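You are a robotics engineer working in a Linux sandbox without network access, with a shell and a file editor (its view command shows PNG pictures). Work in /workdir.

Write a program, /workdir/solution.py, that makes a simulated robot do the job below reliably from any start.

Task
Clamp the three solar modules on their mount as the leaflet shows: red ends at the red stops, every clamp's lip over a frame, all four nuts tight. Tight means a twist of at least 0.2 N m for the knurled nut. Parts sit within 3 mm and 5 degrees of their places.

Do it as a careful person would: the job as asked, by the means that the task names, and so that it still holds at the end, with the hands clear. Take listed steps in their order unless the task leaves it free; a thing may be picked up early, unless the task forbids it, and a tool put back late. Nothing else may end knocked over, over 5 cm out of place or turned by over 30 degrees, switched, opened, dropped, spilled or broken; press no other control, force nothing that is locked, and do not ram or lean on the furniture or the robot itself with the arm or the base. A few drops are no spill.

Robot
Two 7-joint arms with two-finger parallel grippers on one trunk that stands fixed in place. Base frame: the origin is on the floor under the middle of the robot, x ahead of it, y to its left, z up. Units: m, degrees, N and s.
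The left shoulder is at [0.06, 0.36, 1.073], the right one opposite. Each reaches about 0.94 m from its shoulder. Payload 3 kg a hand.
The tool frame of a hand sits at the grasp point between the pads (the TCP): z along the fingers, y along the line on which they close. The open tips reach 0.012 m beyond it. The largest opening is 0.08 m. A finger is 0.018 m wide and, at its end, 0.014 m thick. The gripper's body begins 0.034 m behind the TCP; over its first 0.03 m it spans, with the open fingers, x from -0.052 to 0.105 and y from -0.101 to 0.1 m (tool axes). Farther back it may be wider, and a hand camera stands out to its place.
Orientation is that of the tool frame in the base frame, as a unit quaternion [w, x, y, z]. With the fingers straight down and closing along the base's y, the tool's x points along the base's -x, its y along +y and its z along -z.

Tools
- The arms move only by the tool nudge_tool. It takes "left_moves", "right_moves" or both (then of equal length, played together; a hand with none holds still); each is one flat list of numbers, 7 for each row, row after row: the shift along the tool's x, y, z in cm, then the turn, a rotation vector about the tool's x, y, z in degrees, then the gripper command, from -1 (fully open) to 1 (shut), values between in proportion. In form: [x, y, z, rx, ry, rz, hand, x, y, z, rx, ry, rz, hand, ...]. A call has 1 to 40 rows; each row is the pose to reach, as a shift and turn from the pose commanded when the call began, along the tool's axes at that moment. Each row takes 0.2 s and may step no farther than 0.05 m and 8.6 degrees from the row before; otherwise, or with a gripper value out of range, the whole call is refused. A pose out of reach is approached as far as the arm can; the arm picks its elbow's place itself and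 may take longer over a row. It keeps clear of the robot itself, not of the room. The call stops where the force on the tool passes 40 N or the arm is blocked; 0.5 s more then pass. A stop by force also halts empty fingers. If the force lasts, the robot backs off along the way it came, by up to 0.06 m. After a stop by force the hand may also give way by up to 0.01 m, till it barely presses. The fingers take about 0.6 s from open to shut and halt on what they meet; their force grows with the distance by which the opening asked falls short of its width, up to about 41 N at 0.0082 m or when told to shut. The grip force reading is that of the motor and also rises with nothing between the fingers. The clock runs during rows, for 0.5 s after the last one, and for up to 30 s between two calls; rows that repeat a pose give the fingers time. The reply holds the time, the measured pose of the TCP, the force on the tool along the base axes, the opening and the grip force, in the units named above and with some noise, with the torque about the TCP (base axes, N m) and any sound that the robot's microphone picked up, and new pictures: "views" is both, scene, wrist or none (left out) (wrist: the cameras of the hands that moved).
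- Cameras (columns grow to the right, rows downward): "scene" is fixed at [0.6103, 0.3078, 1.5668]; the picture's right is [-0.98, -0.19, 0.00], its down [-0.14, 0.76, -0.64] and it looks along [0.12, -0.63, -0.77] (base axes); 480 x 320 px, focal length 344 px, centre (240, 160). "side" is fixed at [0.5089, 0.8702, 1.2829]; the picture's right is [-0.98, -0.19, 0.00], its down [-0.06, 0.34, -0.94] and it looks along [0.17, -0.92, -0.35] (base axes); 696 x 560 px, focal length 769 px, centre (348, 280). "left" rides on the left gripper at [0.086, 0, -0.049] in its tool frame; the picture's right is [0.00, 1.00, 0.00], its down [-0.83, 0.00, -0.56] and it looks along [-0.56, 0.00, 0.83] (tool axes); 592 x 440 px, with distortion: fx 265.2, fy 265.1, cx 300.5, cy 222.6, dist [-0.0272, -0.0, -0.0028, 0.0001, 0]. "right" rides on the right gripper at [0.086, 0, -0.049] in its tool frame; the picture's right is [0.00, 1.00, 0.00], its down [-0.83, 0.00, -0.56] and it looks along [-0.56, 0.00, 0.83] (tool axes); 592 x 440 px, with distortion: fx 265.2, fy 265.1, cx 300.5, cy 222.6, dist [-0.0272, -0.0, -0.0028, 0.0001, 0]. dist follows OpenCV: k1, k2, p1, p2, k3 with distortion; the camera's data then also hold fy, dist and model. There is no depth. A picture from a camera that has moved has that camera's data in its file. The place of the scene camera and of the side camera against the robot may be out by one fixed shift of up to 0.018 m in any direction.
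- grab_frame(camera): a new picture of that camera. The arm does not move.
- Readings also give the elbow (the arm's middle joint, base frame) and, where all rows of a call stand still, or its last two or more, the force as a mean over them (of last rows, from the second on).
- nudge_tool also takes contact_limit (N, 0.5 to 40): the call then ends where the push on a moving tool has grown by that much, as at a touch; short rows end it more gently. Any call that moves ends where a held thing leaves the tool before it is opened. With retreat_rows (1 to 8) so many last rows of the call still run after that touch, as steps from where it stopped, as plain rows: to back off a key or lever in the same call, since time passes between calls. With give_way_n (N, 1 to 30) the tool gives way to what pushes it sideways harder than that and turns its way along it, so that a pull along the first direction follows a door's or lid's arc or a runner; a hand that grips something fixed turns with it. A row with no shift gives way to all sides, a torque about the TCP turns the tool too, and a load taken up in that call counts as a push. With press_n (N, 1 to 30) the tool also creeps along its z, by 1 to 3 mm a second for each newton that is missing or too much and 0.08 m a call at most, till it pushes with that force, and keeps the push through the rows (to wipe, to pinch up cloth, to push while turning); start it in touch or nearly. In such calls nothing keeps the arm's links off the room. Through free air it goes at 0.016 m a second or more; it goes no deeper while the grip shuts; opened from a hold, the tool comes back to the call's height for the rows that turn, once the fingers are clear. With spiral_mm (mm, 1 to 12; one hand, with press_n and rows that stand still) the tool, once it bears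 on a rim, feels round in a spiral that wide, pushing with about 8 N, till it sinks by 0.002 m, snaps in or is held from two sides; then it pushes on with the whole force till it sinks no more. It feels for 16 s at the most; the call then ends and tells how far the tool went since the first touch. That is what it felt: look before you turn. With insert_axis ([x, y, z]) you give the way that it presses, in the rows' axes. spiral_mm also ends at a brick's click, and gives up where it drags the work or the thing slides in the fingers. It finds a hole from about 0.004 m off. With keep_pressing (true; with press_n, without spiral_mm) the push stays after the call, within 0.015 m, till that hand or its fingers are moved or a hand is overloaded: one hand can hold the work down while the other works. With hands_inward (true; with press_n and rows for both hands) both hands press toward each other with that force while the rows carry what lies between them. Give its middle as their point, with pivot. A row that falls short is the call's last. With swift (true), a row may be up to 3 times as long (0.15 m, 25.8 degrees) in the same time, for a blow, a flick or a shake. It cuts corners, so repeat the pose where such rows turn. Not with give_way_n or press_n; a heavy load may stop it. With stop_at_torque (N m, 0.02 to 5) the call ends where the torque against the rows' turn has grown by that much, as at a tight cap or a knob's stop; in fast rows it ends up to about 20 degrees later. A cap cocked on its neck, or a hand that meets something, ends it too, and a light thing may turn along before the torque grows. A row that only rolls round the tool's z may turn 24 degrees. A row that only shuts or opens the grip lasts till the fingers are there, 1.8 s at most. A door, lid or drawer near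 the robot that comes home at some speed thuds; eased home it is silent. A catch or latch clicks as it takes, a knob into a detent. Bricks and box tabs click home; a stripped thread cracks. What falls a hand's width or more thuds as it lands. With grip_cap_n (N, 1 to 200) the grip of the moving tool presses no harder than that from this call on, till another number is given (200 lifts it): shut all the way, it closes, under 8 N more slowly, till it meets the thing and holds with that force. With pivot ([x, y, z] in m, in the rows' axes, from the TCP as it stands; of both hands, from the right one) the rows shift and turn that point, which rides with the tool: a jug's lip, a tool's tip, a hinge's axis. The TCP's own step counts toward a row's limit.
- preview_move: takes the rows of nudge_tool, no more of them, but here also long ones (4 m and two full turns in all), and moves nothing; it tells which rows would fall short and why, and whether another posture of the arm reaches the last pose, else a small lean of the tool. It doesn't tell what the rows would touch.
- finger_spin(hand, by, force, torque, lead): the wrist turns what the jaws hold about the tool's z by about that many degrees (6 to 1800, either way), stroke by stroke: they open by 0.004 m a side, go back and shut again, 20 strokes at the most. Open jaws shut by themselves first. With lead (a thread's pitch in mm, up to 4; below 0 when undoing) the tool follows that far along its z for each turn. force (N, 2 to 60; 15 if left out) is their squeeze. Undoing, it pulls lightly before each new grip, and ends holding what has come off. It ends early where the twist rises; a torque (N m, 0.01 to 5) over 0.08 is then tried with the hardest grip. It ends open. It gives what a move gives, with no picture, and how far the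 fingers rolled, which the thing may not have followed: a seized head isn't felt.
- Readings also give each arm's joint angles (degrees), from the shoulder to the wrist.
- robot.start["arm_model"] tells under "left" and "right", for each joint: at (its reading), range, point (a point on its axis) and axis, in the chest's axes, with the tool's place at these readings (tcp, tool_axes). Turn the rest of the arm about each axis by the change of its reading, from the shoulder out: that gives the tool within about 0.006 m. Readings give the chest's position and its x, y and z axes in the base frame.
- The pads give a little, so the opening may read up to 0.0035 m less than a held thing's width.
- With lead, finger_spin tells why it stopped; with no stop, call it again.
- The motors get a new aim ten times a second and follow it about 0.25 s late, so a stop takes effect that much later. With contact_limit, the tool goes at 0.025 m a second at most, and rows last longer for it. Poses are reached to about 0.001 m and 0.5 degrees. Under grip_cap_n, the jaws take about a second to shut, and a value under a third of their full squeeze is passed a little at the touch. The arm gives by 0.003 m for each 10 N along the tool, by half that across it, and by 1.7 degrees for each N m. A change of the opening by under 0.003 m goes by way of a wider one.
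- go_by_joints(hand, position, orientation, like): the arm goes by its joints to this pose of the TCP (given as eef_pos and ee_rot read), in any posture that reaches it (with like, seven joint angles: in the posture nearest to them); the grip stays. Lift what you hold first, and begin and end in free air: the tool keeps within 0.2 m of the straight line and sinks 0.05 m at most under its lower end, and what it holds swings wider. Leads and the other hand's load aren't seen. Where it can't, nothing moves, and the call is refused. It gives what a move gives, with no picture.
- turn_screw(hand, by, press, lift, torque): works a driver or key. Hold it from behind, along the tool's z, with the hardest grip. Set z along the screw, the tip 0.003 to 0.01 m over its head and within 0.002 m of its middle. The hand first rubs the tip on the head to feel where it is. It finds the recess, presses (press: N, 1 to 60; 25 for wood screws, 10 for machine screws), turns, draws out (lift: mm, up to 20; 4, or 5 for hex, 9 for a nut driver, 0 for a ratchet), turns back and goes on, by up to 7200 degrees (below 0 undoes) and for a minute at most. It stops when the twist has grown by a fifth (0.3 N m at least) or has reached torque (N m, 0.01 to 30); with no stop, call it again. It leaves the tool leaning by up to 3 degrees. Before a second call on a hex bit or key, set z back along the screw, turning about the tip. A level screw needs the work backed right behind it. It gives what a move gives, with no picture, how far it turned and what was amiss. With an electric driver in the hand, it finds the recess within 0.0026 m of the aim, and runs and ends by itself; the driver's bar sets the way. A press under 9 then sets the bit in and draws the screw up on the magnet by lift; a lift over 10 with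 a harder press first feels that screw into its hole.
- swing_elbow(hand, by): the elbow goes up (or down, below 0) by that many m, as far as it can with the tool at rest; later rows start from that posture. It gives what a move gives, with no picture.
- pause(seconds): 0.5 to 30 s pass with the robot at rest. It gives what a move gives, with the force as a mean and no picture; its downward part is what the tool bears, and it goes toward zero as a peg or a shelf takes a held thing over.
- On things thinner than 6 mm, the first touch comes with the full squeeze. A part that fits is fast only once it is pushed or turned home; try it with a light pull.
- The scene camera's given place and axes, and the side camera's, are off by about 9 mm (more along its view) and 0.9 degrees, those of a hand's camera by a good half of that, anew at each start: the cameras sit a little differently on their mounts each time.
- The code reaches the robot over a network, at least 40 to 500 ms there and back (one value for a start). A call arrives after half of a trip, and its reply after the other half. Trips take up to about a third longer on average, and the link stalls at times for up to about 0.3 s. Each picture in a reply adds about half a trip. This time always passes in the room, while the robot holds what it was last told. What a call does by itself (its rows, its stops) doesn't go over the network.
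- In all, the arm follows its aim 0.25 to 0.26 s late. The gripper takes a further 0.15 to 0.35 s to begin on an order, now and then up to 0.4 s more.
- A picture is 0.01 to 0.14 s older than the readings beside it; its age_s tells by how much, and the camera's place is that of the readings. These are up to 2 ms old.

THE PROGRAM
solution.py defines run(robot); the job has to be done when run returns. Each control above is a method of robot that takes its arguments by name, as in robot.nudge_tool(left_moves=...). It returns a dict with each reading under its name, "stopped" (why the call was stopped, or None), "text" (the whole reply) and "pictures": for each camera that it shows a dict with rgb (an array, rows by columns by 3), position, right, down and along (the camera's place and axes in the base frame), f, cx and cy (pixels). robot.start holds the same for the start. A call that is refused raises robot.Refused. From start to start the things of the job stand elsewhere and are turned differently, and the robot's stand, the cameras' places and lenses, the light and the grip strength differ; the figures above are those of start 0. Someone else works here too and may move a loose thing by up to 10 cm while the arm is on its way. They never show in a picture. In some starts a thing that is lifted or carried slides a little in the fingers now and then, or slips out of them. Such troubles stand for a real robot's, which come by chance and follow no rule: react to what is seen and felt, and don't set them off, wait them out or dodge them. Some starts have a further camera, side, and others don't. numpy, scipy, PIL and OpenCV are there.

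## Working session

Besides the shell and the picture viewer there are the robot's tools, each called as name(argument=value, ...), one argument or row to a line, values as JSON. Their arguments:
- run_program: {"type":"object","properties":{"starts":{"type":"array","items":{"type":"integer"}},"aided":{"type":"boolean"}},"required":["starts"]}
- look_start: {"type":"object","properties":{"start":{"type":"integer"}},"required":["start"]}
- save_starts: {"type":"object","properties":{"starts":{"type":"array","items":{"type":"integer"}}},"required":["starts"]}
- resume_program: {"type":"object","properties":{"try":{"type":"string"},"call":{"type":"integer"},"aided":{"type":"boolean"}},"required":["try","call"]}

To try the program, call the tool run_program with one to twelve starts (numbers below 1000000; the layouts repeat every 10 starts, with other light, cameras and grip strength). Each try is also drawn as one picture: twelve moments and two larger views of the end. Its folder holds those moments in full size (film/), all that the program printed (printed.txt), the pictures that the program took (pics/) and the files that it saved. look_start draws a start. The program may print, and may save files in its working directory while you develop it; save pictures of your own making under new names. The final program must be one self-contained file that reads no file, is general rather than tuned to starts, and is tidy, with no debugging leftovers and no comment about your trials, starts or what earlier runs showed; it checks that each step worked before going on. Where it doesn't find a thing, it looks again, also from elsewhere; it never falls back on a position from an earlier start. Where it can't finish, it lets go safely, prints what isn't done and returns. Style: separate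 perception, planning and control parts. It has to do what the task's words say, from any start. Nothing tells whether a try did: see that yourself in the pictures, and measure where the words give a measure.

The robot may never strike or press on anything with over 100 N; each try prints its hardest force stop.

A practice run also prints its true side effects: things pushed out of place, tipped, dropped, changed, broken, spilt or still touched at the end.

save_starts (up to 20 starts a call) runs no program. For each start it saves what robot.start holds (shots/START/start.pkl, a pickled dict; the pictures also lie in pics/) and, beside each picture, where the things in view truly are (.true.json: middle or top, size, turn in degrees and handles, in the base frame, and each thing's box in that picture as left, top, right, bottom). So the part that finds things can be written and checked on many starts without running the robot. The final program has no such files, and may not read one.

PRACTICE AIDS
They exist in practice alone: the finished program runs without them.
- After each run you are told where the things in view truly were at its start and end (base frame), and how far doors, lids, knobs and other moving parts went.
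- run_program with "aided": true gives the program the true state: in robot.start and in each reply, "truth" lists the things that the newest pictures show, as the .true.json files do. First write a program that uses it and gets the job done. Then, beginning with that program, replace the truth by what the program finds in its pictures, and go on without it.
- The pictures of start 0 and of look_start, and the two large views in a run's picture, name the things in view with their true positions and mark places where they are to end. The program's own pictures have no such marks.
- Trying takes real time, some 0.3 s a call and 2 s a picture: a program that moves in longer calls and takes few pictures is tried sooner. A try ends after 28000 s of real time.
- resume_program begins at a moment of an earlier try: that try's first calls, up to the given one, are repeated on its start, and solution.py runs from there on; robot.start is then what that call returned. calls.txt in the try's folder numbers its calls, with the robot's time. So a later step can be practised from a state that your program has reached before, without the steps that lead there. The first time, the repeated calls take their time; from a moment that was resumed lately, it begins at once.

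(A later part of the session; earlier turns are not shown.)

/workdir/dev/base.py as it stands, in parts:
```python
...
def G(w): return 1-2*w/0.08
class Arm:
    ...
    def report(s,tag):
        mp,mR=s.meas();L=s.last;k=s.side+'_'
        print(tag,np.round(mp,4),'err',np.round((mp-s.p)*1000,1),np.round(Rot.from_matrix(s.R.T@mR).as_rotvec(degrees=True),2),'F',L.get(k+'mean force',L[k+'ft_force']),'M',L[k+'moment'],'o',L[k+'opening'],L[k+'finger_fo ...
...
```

View /workdir/view/a.png

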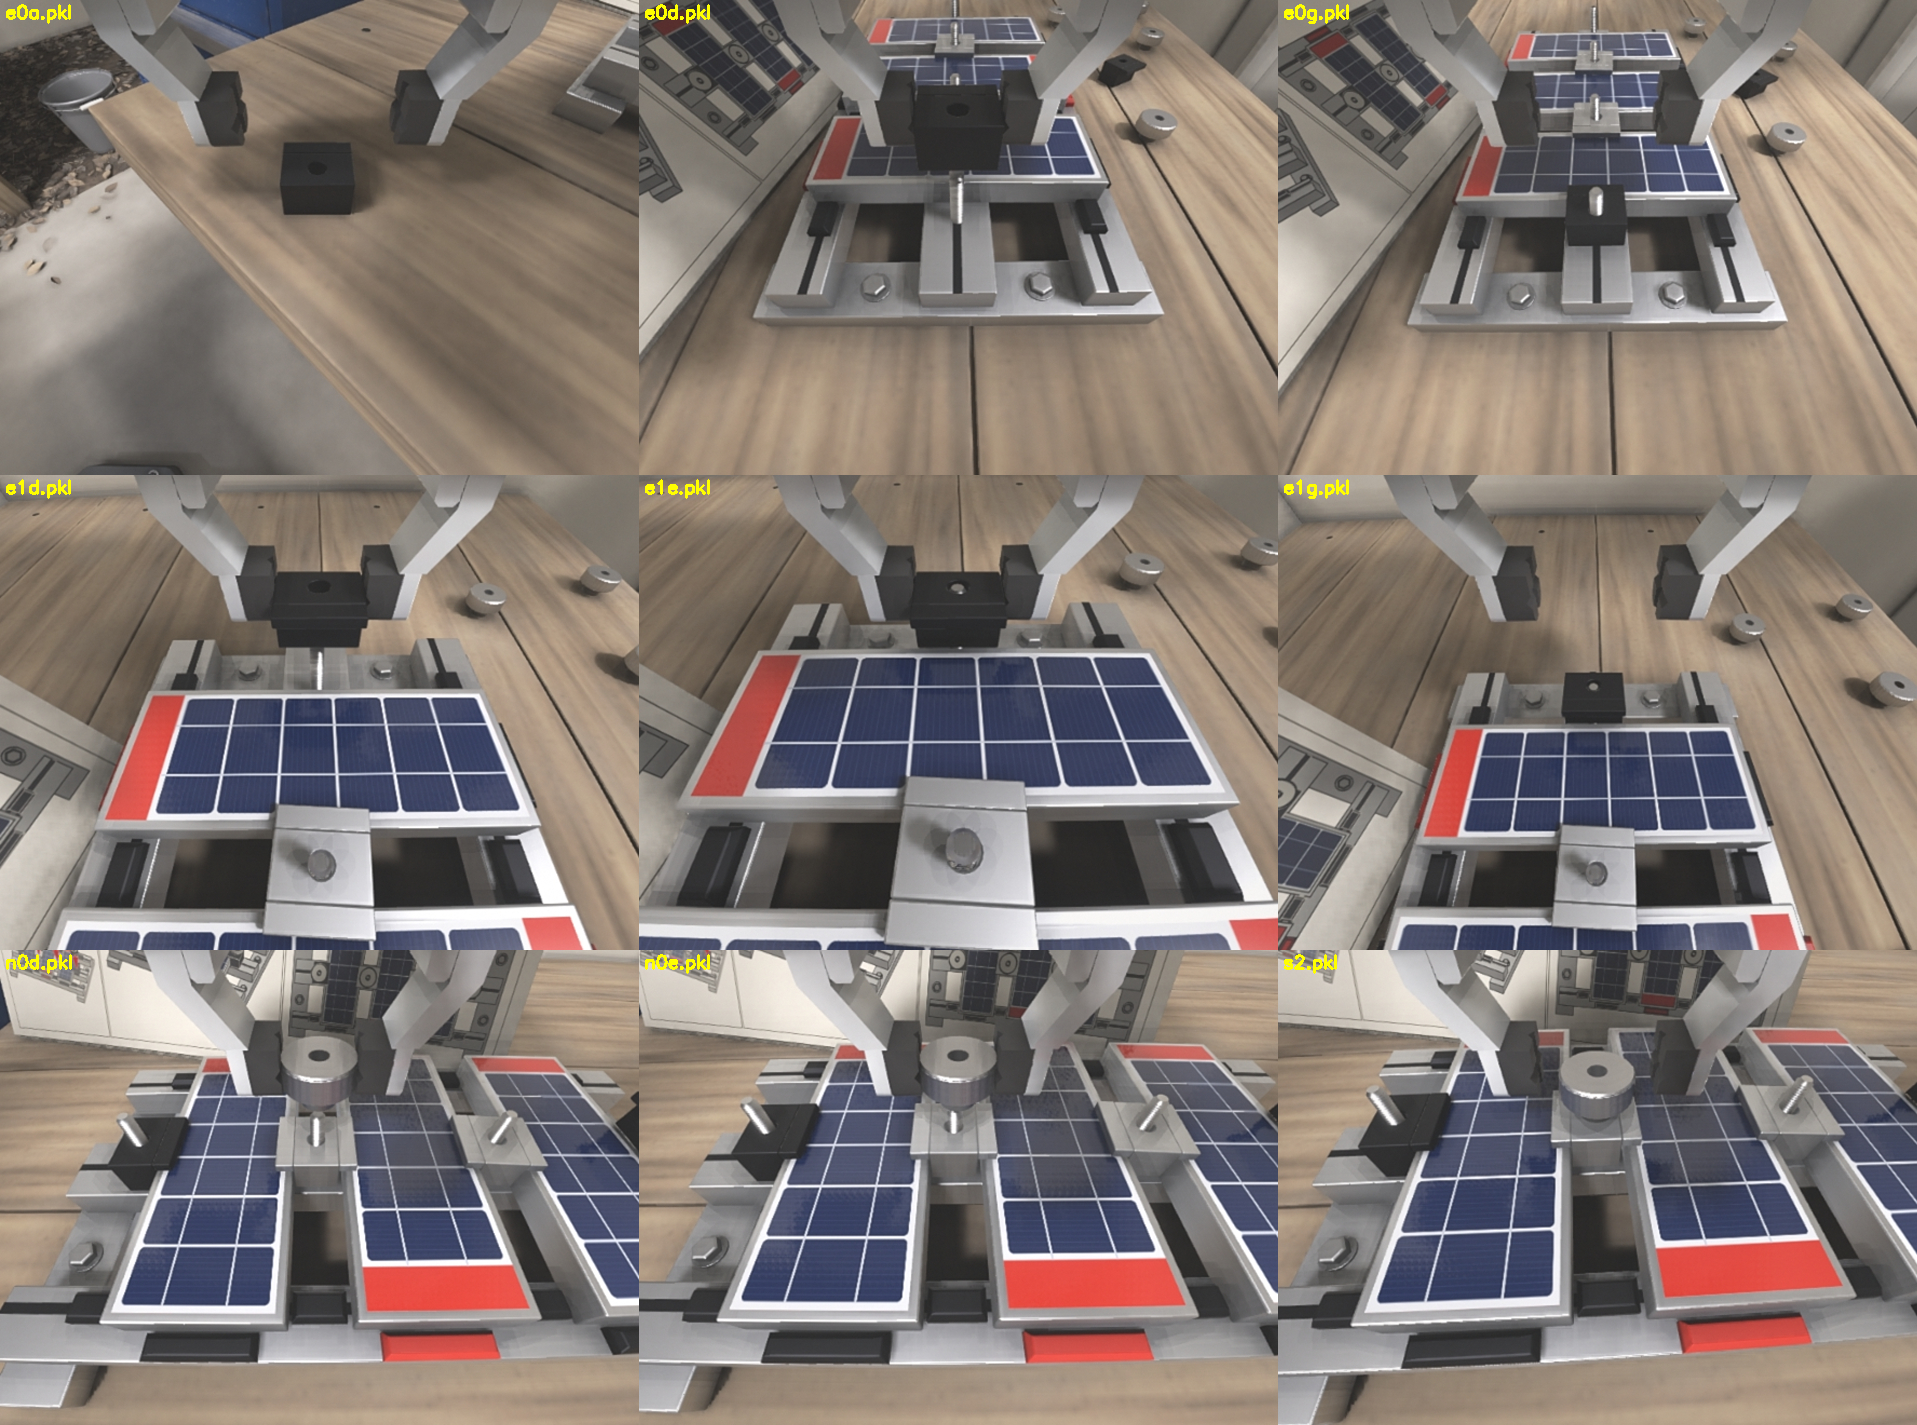

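```bash
cd /workdir; sed -n '60,66p' runs/008_start0/calls.txt; cat dev/base.py > solution.py; cat >> solution.py <<'EOF'
MX,MY,PITCH=0.7897,-0.2302,0.075
def raw(a,rows,tag,**kw):
    a.last=a.r.nudge_tool(right_moves=[float(x) for r in rows for x in r],**kw)
    a.report(tag); print('     ',a.last['right_joint angles'],{k:v for k,v in a.last.items() if k not in a.r.start and 'mean' not in k})
def nutz(a,name):
    r=a.r.grab_frame(camera='right')
    print('   NUT',[(t['centre'],t['yaw'],t['tilt']) for t in r['truth'] if t['name']=='knurled nut' and t['centre'][2]>0.77])
def run(robot):
    a=Arm(robot,'right',1)
    raw(a,[[0,0,0,0,0,0,1]]*2,'press',press_n=5,spiral_mm=3); nutz(a,'')
    print(a.last['text'][-400:])
    op,cl=G(0.033),G(0.0225)
    raw(a,[[0,0,0,0,0,24*i,1] for i in range(1,5)],'first turn',stop_at_torque=0.1); nutz(a,'')
    for k in range(11):
        rows=[[0,0,0,0,0,0,op]]+[[0,0,0,0,0,-24*i,op] for i in range(1,13)]+[[0,0,0.08,0,0,-288,op],[0,0,0.08,0,0,-288,cl]]+[[0,0,0.08,0,0,-24*i,cl] for i in range(11,-1,-1)]
        raw(a,rows,f'stroke{k}',stop_at_torque=0.1)
        if k in (0,1,4) or a.last['stopped']: nutz(a,'')
        if a.last['stopped']: break
    for i in range(2):
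        a.last=robot.finger_spin(hand='right',by=120,force=15,torque=0.3,lead=1.0)
        print(a.last['text'][-400:]); a.report('spin'); nutz(a,'')
EOF
```

```text
60 91.9 s grab_frame
61 94.2 s nudge_tool
62 96.4 s nudge_tool
63 97.8 s nudge_tool
64 100.6 s nudge_tool
65 102.0 s nudge_tool
66 103.2 s nudge_tool
```

resume_program(
  try="008_start0",
  call=183,
  aided=true,
)

```text
start 0: the program ran to its end; ended at 365 s after 20 calls; force stops 0; side effects: none; picture: runs/009_start0/film.png
truly, at the start (base frame, m): solar module middle [0.726, 0.013, 0.747], turned 99.0 degrees; solar module middle [0.845, -0.468, 0.747], turned -91.0 degrees; solar module middle [0.724, -0.609, 0.747], turned -108.0 degrees; end clamp middle [0.557, -0.025, 0.749], turned 45.0 degrees; mid clamp middle [0.577, -0.217, 0.747], turned -155.0 degrees; mid clamp middle [0.667, -0.156, 0.747], turned -158.0 degrees; end clamp middle [0.636, -0.306, 0.749], turned 123.0 degrees; knurled nut middle [0.641, -0.22, 0.748], turned 105.0 degrees; knurled nut middle [0.664, -0.444, 0.748], turned 22.0 degrees; knurled nut middle [0.754, -0.301, 0.748], turned 36.0 degrees; knurled nut middle [0.556, -0.475, 0.748], turned -130.0 degrees
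truly, at the end (base frame, m): solar module middle [0.79, -0.231, 0.777], turned 90.0 degrees; solar module middle [0.79, -0.155, 0.777], turned -90.0 degrees; solar module middle [0.79, -0.306, 0.777], turned -90.0 degrees; end clamp middle [0.79, -0.122, 0.779], turned -90.0 degrees; mid clamp middle [0.789, -0.192, 0.78], turned -91.0 degrees; mid clamp middle [0.79, -0.268, 0.78], turned 87.0 degrees; end clamp middle [0.789, -0.339, 0.792], turned 90.0 degrees; knurled nut middle [0.79, -0.193, 0.796], turned 63.0 degrees; knurled nut middle [0.664, -0.444, 0.748], turned 22.0 degrees; knurled nut middle [0.579, -0.38, 0.748], turned 36.0 degrees; knurled nut middle [0.556, -0.475, 0.748], turned -130.0 degrees; leaflet middle [1.015, -0.137, 0.873], turned -104.0 degrees

stroke3 [ 0.7901 -0.1925  0.8092] err [ -0.2   0.  -17.6] [-0.21 -0.11 96.28] F [-1.0, 0.3, 0.8] M [0.0, 0.01, 0.0] o 0.0241 6.2 t 306.4 
      [23.0, 56.2, -14.2, 72.5, 14.6, 52.8, 102.3] {}
stroke4 [ 0.79   -0.1922  0.8088] err [ -0.3   0.3 -18. ] [-0.33 -0.24 96.6 ] F [0.3, 1.0, 0.8] M [-0.02, 0.01, -0.02] o 0.0248 10.9 t 313.7 
      [22.8, 56.0, -13.9, 72.8, 14.3, 52.4, 102.7] {}
   NUT [([0.79, -0.192, 0.798], 22.0, 0)]
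stroke5 [ 0.7899 -0.1927  0.8072] err [ -0.4  -0.2 -19.6] [-8.000e-02 -1.100e-01  9.644e+01] F [-4.3, -1.1, -0.8] M [-0.04, 0.06, -0.01] o 0.0239 6.5 t 321.7 
      [23.8, 56.6, -15.4, 72.3, 15.8, 53.0, 101.8] {}
stroke6 [ 0.7901 -0.1921  0.8065] err [ -0.2   0.4 -20.3] [-3.300e-01  2.000e-02  9.644e+01] F [0.2, -0.2, 0.6] M [0.04, 0.01, -0.01] o 0.0245 10.9 t 329.3 
      [24.3, 56.7, -16.1, 72.4, 16.8, 52.8, 101.4] {}
stroke7 [ 0.7899 -0.193   0.807 ] err [ -0.4  -0.5 -19.8] [-2.000e-02  5.000e-02 -8.389e+01] F [0.9, 0.3, 1.1] M [-0.01, 0.02, -0.01] o 0.0242 7.1 t 335.6 stopped in row 20 (right hand): the torque grew by the amount asked; the commanded pose is now the measured one
      [2.7, 56.5, 14.6, 72.3, -15.5, 53.0, -63.7] {'stopped in row 20 (right hand)': 'the torque grew by the amount asked; the commanded pose is now the measured one'}
   NUT [([0.79, -0.193, 0.796], 103.0, 0)]
0.951, 0.0]
right_ft_force: [0.1, 0.3, 0.5]
right_mean force: [0.02, 0.07, 0.28]
right_moment: [0.02, 0.01, -0.01]
right_opening: 0.0379
right_finger_force: 0.1
right_joint angles: [17.6, 55.5, -6.4, 73.0, 6.4, 51.5, 46.0]
right_elbow: [0.3531, -0.2762, 1.1837]
chest position: [0.0001, -0.0002, 1.0729]
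chest axes: [[1.0, 0.0, 0.0], [0.0, 1.0, 0.0], [0.0, 0.0, 1.0]]
fingers rolled: 120.0
strokes: 2
spin [ 0.7891 -0.192   0.8053] err [ -1.2   0.5 -21.5] [-0.19 -0.28 36.12] F [0.02, 0.07, 0.28] M [0.02, 0.01, -0.01] o 0.0379 0.1 t 345.9 
   NUT [([0.79, -0.193, 0.796], 68.0, 0)]
0.951, 0.0]
right_ft_force: [0.3, 0.1, 0.1]
right_mean force: [-0.13, 0.14, 0.07]
right_moment: [0.02, 0.01, -0.01]
right_opening: 0.0383
right_finger_force: 0.1
right_joint angles: [17.2, 55.7, -6.1, 72.5, 6.1, 51.8, 46.1]
right_elbow: [0.3547, -0.279, 1.1822]
chest position: [0.0001, -0.0002, 1.0729]
chest axes: [[1.0, 0.0, 0.0], [0.0, 1.0, 0.0], [0.0, 0.0, 1.0]]
fingers rolled: 120.0
strokes: 2
spin [ 0.7906 -0.1933  0.8053] err [  0.3  -0.8 -21.5] [-0.19 -0.17 36.22] F [-0.13, 0.14, 0.07] M [0.02, 0.01, -0.01] o 0.0383 0.1 t 364.5 
   NUT [([0.79, -0.193, 0.796], 63.0, 0)]
```

```bash
cd /workdir; R=runs/009_start0; head -32 $R/printed.txt | cut -c1-420; tail -21 $R/calls.txt | tr '\n' ';'
```

```text
press [ 0.7901 -0.1925  0.8124] err [ -0.2   0.  -14.4] [ 0.   -0.11  0.  ] F [-0.39, 0.0, 3.1] M [0.01, -0.02, 0.03] o 0.0234 40.9 t 273.5 stopped in row 2 (right hand): it sank and bears again, or is held from two sides; the commanded pose is now the measured one
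      [11.2, 54.8, 2.4, 72.7, -2.8, 52.3, 14.3] {'the right tool went since the first touch': [0.0, 0.0, 0.0], 'stopped in row 2 (right hand)': 'it sank and bears again, or is held from two sides; the commanded pose is now the measured one'}
   NUT [([0.79, -0.192, 0.802], 105.0, 0)]
14.3]
right_elbow: [0.3554, -0.2979, 1.1867]
right joints allow a turn about the tool's z of: [120.0, -240.0]
the right tool went since the first touch: [0.0, 0.0, 0.0]
chest position: [0.0001, -0.0002, 1.0729]
chest axes: [[1.0, 0.0, 0.0], [0.0, 1.0, 0.0], [0.0, 0.0, 1.0]]
stopped in row 2 (right hand): it sank and bears again, or is held from two sides; the commanded pose is now the measured one
first turn [ 0.7898 -0.1927  0.8122] err [ -0.5  -0.2 -14.6] [5.000e-02 2.000e-02 9.563e+01] F [1.4, 0.2, -0.7] M [0.02, 0.21, -0.04] o 0.0234 40.7 t 275.6 
      [23.1, 56.0, -14.4, 72.3, 14.5, 53.4, 101.7] {}
   NUT [([0.79, -0.193, 0.802], 9.0, 0)]
stroke0 [ 0.79   -0.1928  0.8104] err [ -0.3  -0.3 -16.4] [-0.21  0.15 96.28] F [-1.8, 0.3, -0.6] M [-0.02, 0.04, 0.03] o 0.0248 8.7 t 283.2 
      [23.9, 56.2, -15.6, 72.5, 16.1, 53.1, 101.5] {}
   NUT [([0.79, -0.192, 0.801], 85.0, 0)]
stroke1 [ 0.7901 -0.1923  0.81  ] err [ -0.2   0.2 -16.8] [-8.000e-02 -1.100e-01  9.595e+01] F [-0.1, -0.3, -2.4] M [0.07, 0.03, -0.01] o 0.0239 5.7 t 291.7 
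      [23.2, 56.2, -14.6, 72.5, 14.9, 53.0, 101.7] {}
   NUT [([0.79, -0.193, 0.8], 160.0, 0)]
stroke2 [ 0.7901 -0.1923  0.8097] err [ -0.2   0.2 -17.1] [-0.33 -0.11 96.44] F [-1.2, 0.1, 0.3] M [0.01, 0.05, -0.03] o 0.0245 10.7 t 299.3 
      [23.2, 56.1, -14.5, 72.6, 14.9, 52.8, 102.2] {}
stroke3 [ 0.7901 -0.1925  0.8092] err [ -0.2   0.  -17.6] [-0.21 -0.11 96.28] F [-1.0, 0.3, 0.8] M [0.0, 0.01, 0.0] o 0.0241 6.2 t 306.4 
      [23.0, 56.2, -14.2, 72.5, 14.6, 52.8, 102.3] {}
stroke4 [ 0.79   -0.1922  0.8088] err [ -0.3   0.3 -18. ] [-0.33 -0.24 96.6 ] F [0.3, 1.0, 0.8] M [-0.02, 0.01, -0.02] o 0.0248 10.9 t 313.7 
      [22.8, 56.0, -13.9, 72.8, 14.3, 52.4, 102.7] {}
   NUT [([0.79, -0.192, 0.798], 22.0, 0)]
stroke5 [ 0.7899 -0.1927  0.8072] err [ -0.4  -0.2 -19.6] [-8.000e-02 -1.100e-01  9.644e+01] F [-4.3, -1.1, -0.8] M [-0.04, 0.06, -0.01] o 0.0239 6.5 t 321.7 
      [23.8, 56.6, -15.4, 72.3, 15.8, 53.0, 101.8] {}
stroke6 [ 0.7901 -0.1921  0.8065] err [ -0.2   0.4 -20.3] [-3.300e-01  2.000e-02  9.644e+01] F [0.2, -0.2, 0.6] M [0.04, 0.01, -0.01] o 0.0245 10.9 t 329.3 
      [24.3, 56.7, -16.1, 72.4, 16.8, 52.8, 101.4] {}
stroke7 [ 0.7899 -0.193   0.807 ] err [ -0.4  -0.5 -19.8] [-2.000e-02  5.000e-02 -8.389e+01] F [0.9, 0.3, 1.1] M [-0.01, 0.02, -0.01] o 0.0242 7.1 t 335.6 stopped in row 20 (right hand): the torque grew by the amount asked; the commanded pose is now the measured one
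      [2.7, 56.5, 14.6, 72.3, -15.5, 53.0, -63.7] {'stopped in row 20 (right hand)': 'the torque grew by the amount asked; the commanded pose is now the measured one'}
183 265.7 s nudge_tool;184 273.5 s nudge_tool;185 273.8 s grab_frame;186 275.6 s nudge_tool;187 275.9 s grab_frame;188 283.2 s nudge_tool;189 283.4 s grab_frame;190 291.7 s nudge_tool;191 292.0 s grab_frame;192 299.3 s nudge_tool;193 306.4 s nudge_tool;194 313.7 s nudge_tool;195 314.0 s grab_frame;196 321.7 s nudge_tool;197 329.3 s nudge_tool;198 335.6 s nudge_tool;199 335.9 s grab_frame;200 345.9 s finger_spin;201 346.2 s grab_frame;202 364.5 s finger_spin;203 364.8 s grab_frame;
```

```bash
cd /workdir; ls; ls dev runs runs/* | head -150; cat dev/base.py; cat dev/geo.py; cat dev/show.py
```

```text
dev
pics
runs
shots
solution.py
start0
view
dev:
ba.py
base.py
geo.py
he0.npy
m1.py
m2.py
show.py

runs:
002_start1
003_start0
004_start0
005_start0
006_start0
007_start0
008_start0
009_start0

runs/002_start1:
pics

runs/003_start0:
a.pkl
b.pkl
c.pkl
c2.pkl
c3.pkl
calls.txt
d.pkl
e.pkl
f.pkl
film
film.png
g.pkl
h.pkl
i.pkl
j.pkl
k.pkl
l.pkl
m.pkl
n.pkl
pics
printed.txt
solution.py

runs/004_start0:
calls.txt
film
film.png
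pics
printed.txt
solution.py

runs/005_start0:
L0.pkl
L1.pkl
L2.pkl
L3.pkl
calls.txt
f-0.4.pkl
f-1.pkl
f0.3.pkl
f0.pkl
f1.pkl
film
film.png
h0.pkl
h0b.pkl
h45.pkl
h90.pkl
h90b.pkl
h90c.pkl
h90d.pkl
h90e.pkl
h90f.pkl
pics
printed.txt
solution.py

runs/006_start0:
calls.txt
film
film.png
m0a.pkl
m0b.pkl
m0c.pkl
m0d.pkl
m0e.pkl
m0f.pkl
m1a.pkl
m1b.pkl
m1c.pkl
m1d.pkl
m1e.pkl
m1f.pkl
n0.pkl
n1.pkl
n2.pkl
pics
printed.txt
solution.py

runs/007_start0:
c00.pkl
c0a.pkl
c0b.pkl
c0d.pkl
c0e.pkl
c0f.pkl
c0g.pkl
c10.pkl
c1a.pkl
c1b.pkl
c1d.pkl
c1e.pkl
c1f.pkl
c1g.pkl
calls.txt
film
film.png
m00.pkl
m0a.pkl
m0d.pkl
m0e.pkl
m10.pkl
m1a.pkl
m1d.pkl
m1e.pkl
m20.pkl
m2a.pkl
m2d.pkl
m2e.pkl
pics
printed.txt
solution.py

runs/008_start0:
calls.txt
e00.pkl
e0a.pkl
e0b.pkl
e0d.pkl
e0e.pkl
e0f.pkl
e0g.pkl
e10.pkl
e1a.pkl
e1b.pkl
e1d.pkl
import numpy as np, cv2, pickle
from scipy.spatial.transform import Rotation as Rot
DOWN=np.diag([-1.,1.,-1.])
def Rz(d): return Rot.from_euler('z',d,degrees=True).as_matrix()
def Ry(d): return Rot.from_euler('y',d,degrees=True).as_matrix()
def Rx(d): return Rot.from_euler('x',d,degrees=True).as_matrix()
def q2R(q): return Rot.from_quat([q[1],q[2],q[3],q[0]]).as_matrix()
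def G(w): return 1-2*w/0.08
class Arm:
    def __init__(s,robot,side,g=-1):
        s.r=robot;s.side=side;s.last=robot.start
        s.p=np.array(s.last[side+'_eef_pos']);s.R=q2R(s.last[side+'_ee_rot']);s.g=g
    def meas(s): return np.array(s.last[s.side+'_eef_pos']),q2R(s.last[s.side+'_ee_rot'])
    def report(s,tag):
        mp,mR=s.meas();L=s.last;k=s.side+'_'
        print(tag,np.round(mp,4),'err',np.round((mp-s.p)*1000,1),np.round(Rot.from_matrix(s.R.T@mR).as_rotvec(degrees=True),2),'F',L.get(k+'mean force',L[k+'ft_force']),'M',L[k+'moment'],'o',L[k+'opening'],L[k+'finger_force'],'t',L['clock'],(L['stopped'] or '')[:150])
    def go(s,p=None,R=None,g=None,step=0.04,hold=0,tag='go',**kw):
        p=s.p if p is None else np.array(p,float);R=s.R if R is None else R
        if g is not None: s.g=g
        d=s.R.T@(p-s.p);rv=Rot.from_matrix(s.R.T@R).as_rotvec(degrees=True)
        n=int(max(1,np.ceil(np.linalg.norm(d)/step),np.ceil(np.linalg.norm(rv)/8)))
        rows=[]
        for i in list(range(1,n+1))+[n]*hold: rows+=list(d*100*i/n)+list(rv*i/n)+[s.g]
        s.last=s.r.nudge_tool(**{s.side+'_moves':[float(x) for x in rows]},**kw)
        s.p,s.R=p,R
        s.report(tag)
        if s.last['stopped']: s.p,s.R=s.meas()
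        return s.last
    def fine(s,p,R=None,n=3):
        p=np.array(p,float)
        s.go(p,R,hold=2)
        for i in range(n):
            e=p-s.meas()[0]
            if np.linalg.norm(e[:2])<0.0004 and abs(e[2])<0.001 or s.last['stopped']: break
            s.go(s.p+e,hold=2,tag='  fine')
    def dz(s,d,**kw): return s.go(s.p+[0,0,d],**kw)
    def snap(s,name):
        r=s.r.grab_frame(camera=s.side)
        pic=r['pictures'][s.side]
        pickle.dump(dict(pic=pic,pose=s.meas(),truth=r.get('truth'),read={k:v for k,v in s.last.items() if k!='pictures'}),open(name+'.pkl','wb'))
        if r.get('truth'):
            print('   snap',name,[(t['name'],t['centre'],t['yaw'],t['tilt']) for t in r['truth'] if np.linalg.norm(np.array(t['centre'])-s.p)<0.06])
        s.truth=r.get('truth')
        return pic
    def near(s,name,c):
        t=min([t for t in s.truth if t['name']==name],key=lambda t:np.linalg.norm(np.array(t['centre'][:2])-c[:2]))
        return np.array(t['centre']),t['yaw']
import numpy as np, cv2, pickle
from scipy.spatial.transform import Rotation as Rot
def camT(p):
    R=np.array([p['right'],p['down'],p['along']],float).T
    U,_,V=np.linalg.svd(R); return U@V, np.array(p['position'],float)
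def adj(R,t,x):
    return R@Rot.from_rotvec(x[3:6]).as_matrix(), t+R@x[:3]
def proj(p,R,t,X,intr=None):
    c=(np.asarray(X,float)-t)@R
    x=c[...,0]/c[...,2];y=c[...,1]/c[...,2]
    k1,k2,p1,p2,k3=p.get('dist',np.zeros(5))
    fx,fy,cx,cy=p['f'],p.get('fy',p['f']),p['cx'],p['cy']
    if intr is not None:
        fx+=intr[0];fy+=intr[1];cx+=intr[2];cy+=intr[3];k1=k1+intr[4]
    r2=x*x+y*y;k=1+k1*r2+k2*r2**2+k3*r2**3
    xd=x*k+2*p1*x*y+p2*(r2+2*x*x);yd=y*k+p1*(r2+2*y*y)+2*p2*x*y
    return np.stack([fx*xd+cx,fy*yd+cy],-1)
def ray(p,R,uv):
    K=np.array([[p['f'],0,p['cx']],[0,p.get('fy',p['f']),p['cy']],[0,0,1]])
    n=cv2.undistortPoints(np.asarray(uv,float).reshape(-1,1,2),K,np.array(p.get('dist',np.zeros(5)),float)).reshape(-1,2)
    d=np.c_[n,np.ones(len(n))]@R.T
    return d/np.linalg.norm(d,axis=1,keepdims=True)
def tri(os,ds):
    A=np.zeros((3,3));b=np.zeros(3)
    for o,d in zip(os,ds):
        M=np.eye(3)-np.outer(d,d);A+=M;b+=M@o
    return np.linalg.solve(A,b)
def ortho(p,R,t,x0,x1,y0,y1,z,res):
    xs=np.arange(x1,x0,-res);ys=np.arange(y1,y0,-res)
    X=np.stack(list(np.meshgrid(xs,ys,indexing='ij'))+[np.full((len(xs),len(ys)),z)],-1)
    uv=proj(p,R,t,X).astype(np.float32)
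    c=(X-t)@R
    bad=(c[...,2]<0.01)|(np.hypot(c[...,0],c[...,1])>1.7*c[...,2])
    uv[bad]=-10
    return cv2.remap(p['rgb'],uv[...,0],uv[...,1],cv2.INTER_CUBIC)
import sys,pickle,cv2,numpy as np
out=sys.argv[1]; sc=float(sys.argv[2]); nc=int(sys.argv[3])
ims=[]
for f in sys.argv[4:]:
    if f.endswith('.pkl'):
        im=pickle.load(open(f,'rb'))['pic']['rgb'][:,:,::-1]
    else: im=cv2.imread(f)
    if im.shape[:2]==(440,592): im=im[::-1,::-1]
    im=cv2.resize(np.ascontiguousarray(im),None,fx=sc,fy=sc,interpolation=cv2.INTER_CUBIC)
    cv2.putText(im,f.split('/')[-1],(5,18),0,0.6,(0,255,255),2)
    ims.append(im)
while len(ims)%nc: ims.append(ims[0]*0)
cv2.imwrite(out,np.vstack([np.hstack(ims[i:i+nc]) for i in range(0,len(ims),nc)]))
```

```bash
cd /workdir; cat solution.py | tail -120; cat dev/ba.py | head -120
```

```text
import numpy as np, cv2, pickle
from scipy.spatial.transform import Rotation as Rot
DOWN=np.diag([-1.,1.,-1.])
def Rz(d): return Rot.from_euler('z',d,degrees=True).as_matrix()
def Ry(d): return Rot.from_euler('y',d,degrees=True).as_matrix()
def Rx(d): return Rot.from_euler('x',d,degrees=True).as_matrix()
def q2R(q): return Rot.from_quat([q[1],q[2],q[3],q[0]]).as_matrix()
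def G(w): return 1-2*w/0.08
class Arm:
    def __init__(s,robot,side,g=-1):
        s.r=robot;s.side=side;s.last=robot.start
        s.p=np.array(s.last[side+'_eef_pos']);s.R=q2R(s.last[side+'_ee_rot']);s.g=g
    def meas(s): return np.array(s.last[s.side+'_eef_pos']),q2R(s.last[s.side+'_ee_rot'])
    def report(s,tag):
        mp,mR=s.meas();L=s.last;k=s.side+'_'
        print(tag,np.round(mp,4),'err',np.round((mp-s.p)*1000,1),np.round(Rot.from_matrix(s.R.T@mR).as_rotvec(degrees=True),2),'F',L.get(k+'mean force',L[k+'ft_force']),'M',L[k+'moment'],'o',L[k+'opening'],L[k+'finger_force'],'t',L['clock'],(L['stopped'] or '')[:150])
    def go(s,p=None,R=None,g=None,step=0.04,hold=0,tag='go',**kw):
        p=s.p if p is None else np.array(p,float);R=s.R if R is None else R
        if g is not None: s.g=g
        d=s.R.T@(p-s.p);rv=Rot.from_matrix(s.R.T@R).as_rotvec(degrees=True)
        n=int(max(1,np.ceil(np.linalg.norm(d)/step),np.ceil(np.linalg.norm(rv)/8)))
        rows=[]
        for i in list(range(1,n+1))+[n]*hold: rows+=list(d*100*i/n)+list(rv*i/n)+[s.g]
        s.last=s.r.nudge_tool(**{s.side+'_moves':[float(x) for x in rows]},**kw)
        s.p,s.R=p,R
        s.report(tag)
        if s.last['stopped']: s.p,s.R=s.meas()
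        return s.last
    def fine(s,p,R=None,n=3):
        p=np.array(p,float)
        s.go(p,R,hold=2)
        for i in range(n):
            e=p-s.meas()[0]
            if np.linalg.norm(e[:2])<0.0004 and abs(e[2])<0.001 or s.last['stopped']: break
            s.go(s.p+e,hold=2,tag='  fine')
    def dz(s,d,**kw): return s.go(s.p+[0,0,d],**kw)
    def snap(s,name):
        r=s.r.grab_frame(camera=s.side)
        pic=r['pictures'][s.side]
        pickle.dump(dict(pic=pic,pose=s.meas(),truth=r.get('truth'),read={k:v for k,v in s.last.items() if k!='pictures'}),open(name+'.pkl','wb'))
        if r.get('truth'):
            print('   snap',name,[(t['name'],t['centre'],t['yaw'],t['tilt']) for t in r['truth'] if np.linalg.norm(np.array(t['centre'])-s.p)<0.06])
        s.truth=r.get('truth')
        return pic
    def near(s,name,c):
        t=min([t for t in s.truth if t['name']==name],key=lambda t:np.linalg.norm(np.array(t['centre'][:2])-c[:2]))
        return np.array(t['centre']),t['yaw']
MX,MY,PITCH=0.7897,-0.2302,0.075
def raw(a,rows,tag,**kw):
    a.last=a.r.nudge_tool(right_moves=[float(x) for r in rows for x in r],**kw)
    a.report(tag); print('     ',a.last['right_joint angles'],{k:v for k,v in a.last.items() if k not in a.r.start and 'mean' not in k})
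def nutz(a,name):
    r=a.r.grab_frame(camera='right')
    print('   NUT',[(t['centre'],t['yaw'],t['tilt']) for t in r['truth'] if t['name']=='knurled nut' and t['centre'][2]>0.77])
def run(robot):
    a=Arm(robot,'right',1)
    raw(a,[[0,0,0,0,0,0,1]]*2,'press',press_n=5,spiral_mm=3); nutz(a,'')
    print(a.last['text'][-400:])
    op,cl=G(0.033),G(0.0225)
    raw(a,[[0,0,0,0,0,24*i,1] for i in range(1,5)],'first turn',stop_at_torque=0.1); nutz(a,'')
    for k in range(11):
        rows=[[0,0,0,0,0,0,op]]+[[0,0,0,0,0,-24*i,op] for i in range(1,13)]+[[0,0,0.08,0,0,-288,op],[0,0,0.08,0,0,-288,cl]]+[[0,0,0.08,0,0,-24*i,cl] for i in range(11,-1,-1)]
        raw(a,rows,f'stroke{k}',stop_at_torque=0.1)
        if k in (0,1,4) or a.last['stopped']: nutz(a,'')
        if a.last['stopped']: break
    for i in range(2):
        a.last=robot.finger_spin(hand='right',by=120,force=15,torque=0.3,lead=1.0)
        print(a.last['text'][-400:]); a.report('spin'); nutz(a,'')
import sys; sys.path.insert(0,'dev')
from geo import *
from scipy.optimize import least_squares
import itertools,glob
fs=sorted(glob.glob(sys.argv[1]))
D=[pickle.load(open(f,'rb')) for f in fs]; P=[d['pic'] for d in D]
T=[camT(p) for p in P]
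for d,(R,t) in zip(D,T):
    tp,tR=d['pose']; print(np.round(tR.T@(t-tp)*1000,2), np.round(Rot.from_matrix(tR.T@R).as_euler('zyx',degrees=True),2),d['pic']['age_s'])
sift=cv2.SIFT_create(contrastThreshold=0.015)
F=[]
for p in P:
    g=cv2.cvtColor(p['rgb'],cv2.COLOR_RGB2GRAY)
    k,d=sift.detectAndCompute(g,None); F.append((np.array([x.pt for x in k])-0.25+0.5,d))
M=[]
bf=cv2.BFMatcher()
for i,j in itertools.combinations(range(len(P)),2):
    m=[a for a,b in bf.knnMatch(F[i][1],F[j][1],k=2) if a.distance<0.75*b.distance]
    if not m: continue
    a=F[i][0][[x.queryIdx for x in m]];b=F[j][0][[x.trainIdx for x in m]]
    ok=np.linalg.norm(a-b,axis=1)>3
    if ok.sum()>3 and np.linalg.norm(T[i][1]-T[j][1])>0.02: M.append((i,j,a[ok],b[ok]))
I=np.eye(3)
M=[(i,j,ray(P[i],I,a),ray(P[j],I,b)) for i,j,a,b in M]
def res(x,M):
    out=[]
    for i,j,a,b in M:
        Ri,ti=adj(*T[i],x);Rj,tj=adj(*T[j],x)
        da=a@Ri.T;db=b@Rj.T;bl=(tj-ti)/np.linalg.norm(tj-ti)
        na=np.cross(bl,da);nb=np.cross(bl,db)
        out.append(265*np.sum(na*db,1)/np.sqrt(np.sum(na**2,1)+np.sum(nb**2,1)))
    return out
x=np.zeros(6)
for thr in [15,6,2,1.2]:
    r=res(x,M);M2=[(i,j,a[abs(e)<thr],b[abs(e)<thr]) for (i,j,a,b),e in zip(M,r)]
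    s=least_squares(lambda x:np.concatenate(res(x,M2)),x,loss='soft_l1',f_scale=0.3,x_scale=0.001);x=s.x
    print(thr,len(s.fun),np.round(x[:3]*1000,2),np.round(np.degrees(x[3:]),3),np.median(abs(s.fun)))
print(np.sqrt(np.diag(np.linalg.inv(s.jac.T@s.jac)))*0.3*1000)
np.save(sys.argv[2],x)
```

```bash
cd /workdir; python dev/show.py view/a.png 1.0 3 runs/003_start0/{a,b,c,d,e,f,g,h,i}.pkl; ls start0/pics shots/1 shots/1/pics; python - <<'E'
import pickle,numpy as np
for n in 'a b c c2 c3 d e f g h i j k l m n'.split():
    d=pickle.load(open(f'runs/003_start0/{n}.pkl','rb'));p=d['pic']
    print(n,np.round(d['pose'][0],3),p['position'],p['along'],p['right'])
E
```

```text
shots/1:
pics
start.pkl

shots/1/pics:
000_left.json
000_left.png
000_left.true.json
000_right.json
000_right.png
000_right.true.json
000_scene.json
000_scene.png
000_scene.true.json
000_side.json
000_side.png
000_side.true.json

start0/pics:
000_left.json
000_left.png
000_right.json
000_right.png
000_scene.json
000_scene.png
000_side.json
000_side.png
a [ 0.72 -0.25  1.  ] [ 0.6342 -0.2497  1.0495] [ 0.5616 -0.0012 -0.8274] [ 1.0e-04  1.0e+00 -1.4e-03]
b [ 0.801 -0.249  0.978] [ 0.7076 -0.2495  1.0116] [ 6.933e-01 -7.000e-04 -7.206e-01] [1.1e-03 1.0e+00 1.0e-04]
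c [ 0.85  -0.249  0.93 ] [ 0.7531 -0.25    0.9458] [ 8.105e-01 -6.000e-04 -5.856e-01] [0.0016 1.     0.0011]
c2 [ 0.849 -0.149  0.93 ] [ 0.7512 -0.15    0.9469] [ 8.111e-01 -8.000e-04 -5.850e-01] [1.6e-03 1.0e+00 9.0e-04]
c3 [ 0.848 -0.319  0.93 ] [ 0.7512 -0.3199  0.9467] [ 8.111e-01  1.000e-04 -5.850e-01] [0.001  1.     0.0018]
d [ 0.792 -0.25   0.9  ] [ 0.7057 -0.2491  0.9488] [ 0.5612 -0.0051 -0.8277] [ 8.0e-04  1.0e+00 -5.7e-03]
e [ 0.772 -0.25   0.84 ] [ 0.6857 -0.2495  0.8884] [ 0.561  -0.0056 -0.8278] [ 0.0017  1.     -0.0056]
f [ 0.77  -0.171  0.83 ] [ 0.684  -0.1706  0.8788] [ 0.5603 -0.0052 -0.8283] [ 0.001   1.     -0.0056]
g [ 0.76  -0.309  0.83 ] [ 0.6748 -0.3098  0.8798] [ 0.5612 -0.0015 -0.8276] [ 2.0e-04  1.0e+00 -1.7e-03]
h [ 0.635 -0.307  0.8  ] [ 0.5491 -0.3075  0.8493] [ 0.5619 -0.0018 -0.8272] [-3.0e-04  1.0e+00 -2.3e-03]
i [ 0.636 -0.306  0.781] [ 0.5706 -0.3616  0.8297] [ 0.4276  0.3596 -0.8294] [-0.6427  0.7662  0.001 ]
j [ 0.641 -0.219  0.786] [ 0.555  -0.2192  0.8353] [ 0.5593 -0.0011 -0.8289] [ 1.0e-04  1.0e+00 -1.3e-03]
k [ 0.577 -0.217  0.786] [ 0.4909 -0.2173  0.8359] [ 5.618e-01 -1.000e-04 -8.273e-01] [-4.e-04  1.e+00 -5.e-04]
l [ 0.577 -0.217  0.785] [ 0.534  -0.2916  0.8338] [ 0.2823  0.4855 -0.8275] [-8.647e-01  5.023e-01 -4.000e-04]
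m [ 0.701 -0.549  0.897] [ 0.6151 -0.5488  0.9461] [ 0.562  -0.0053 -0.8272] [ 0.0026  1.     -0.0046]
n [ 0.723 -0.6    0.809] [ 0.6379 -0.6     0.8583] [ 0.5606 -0.0037 -0.8281] [-0.0027  1.     -0.0062]
```

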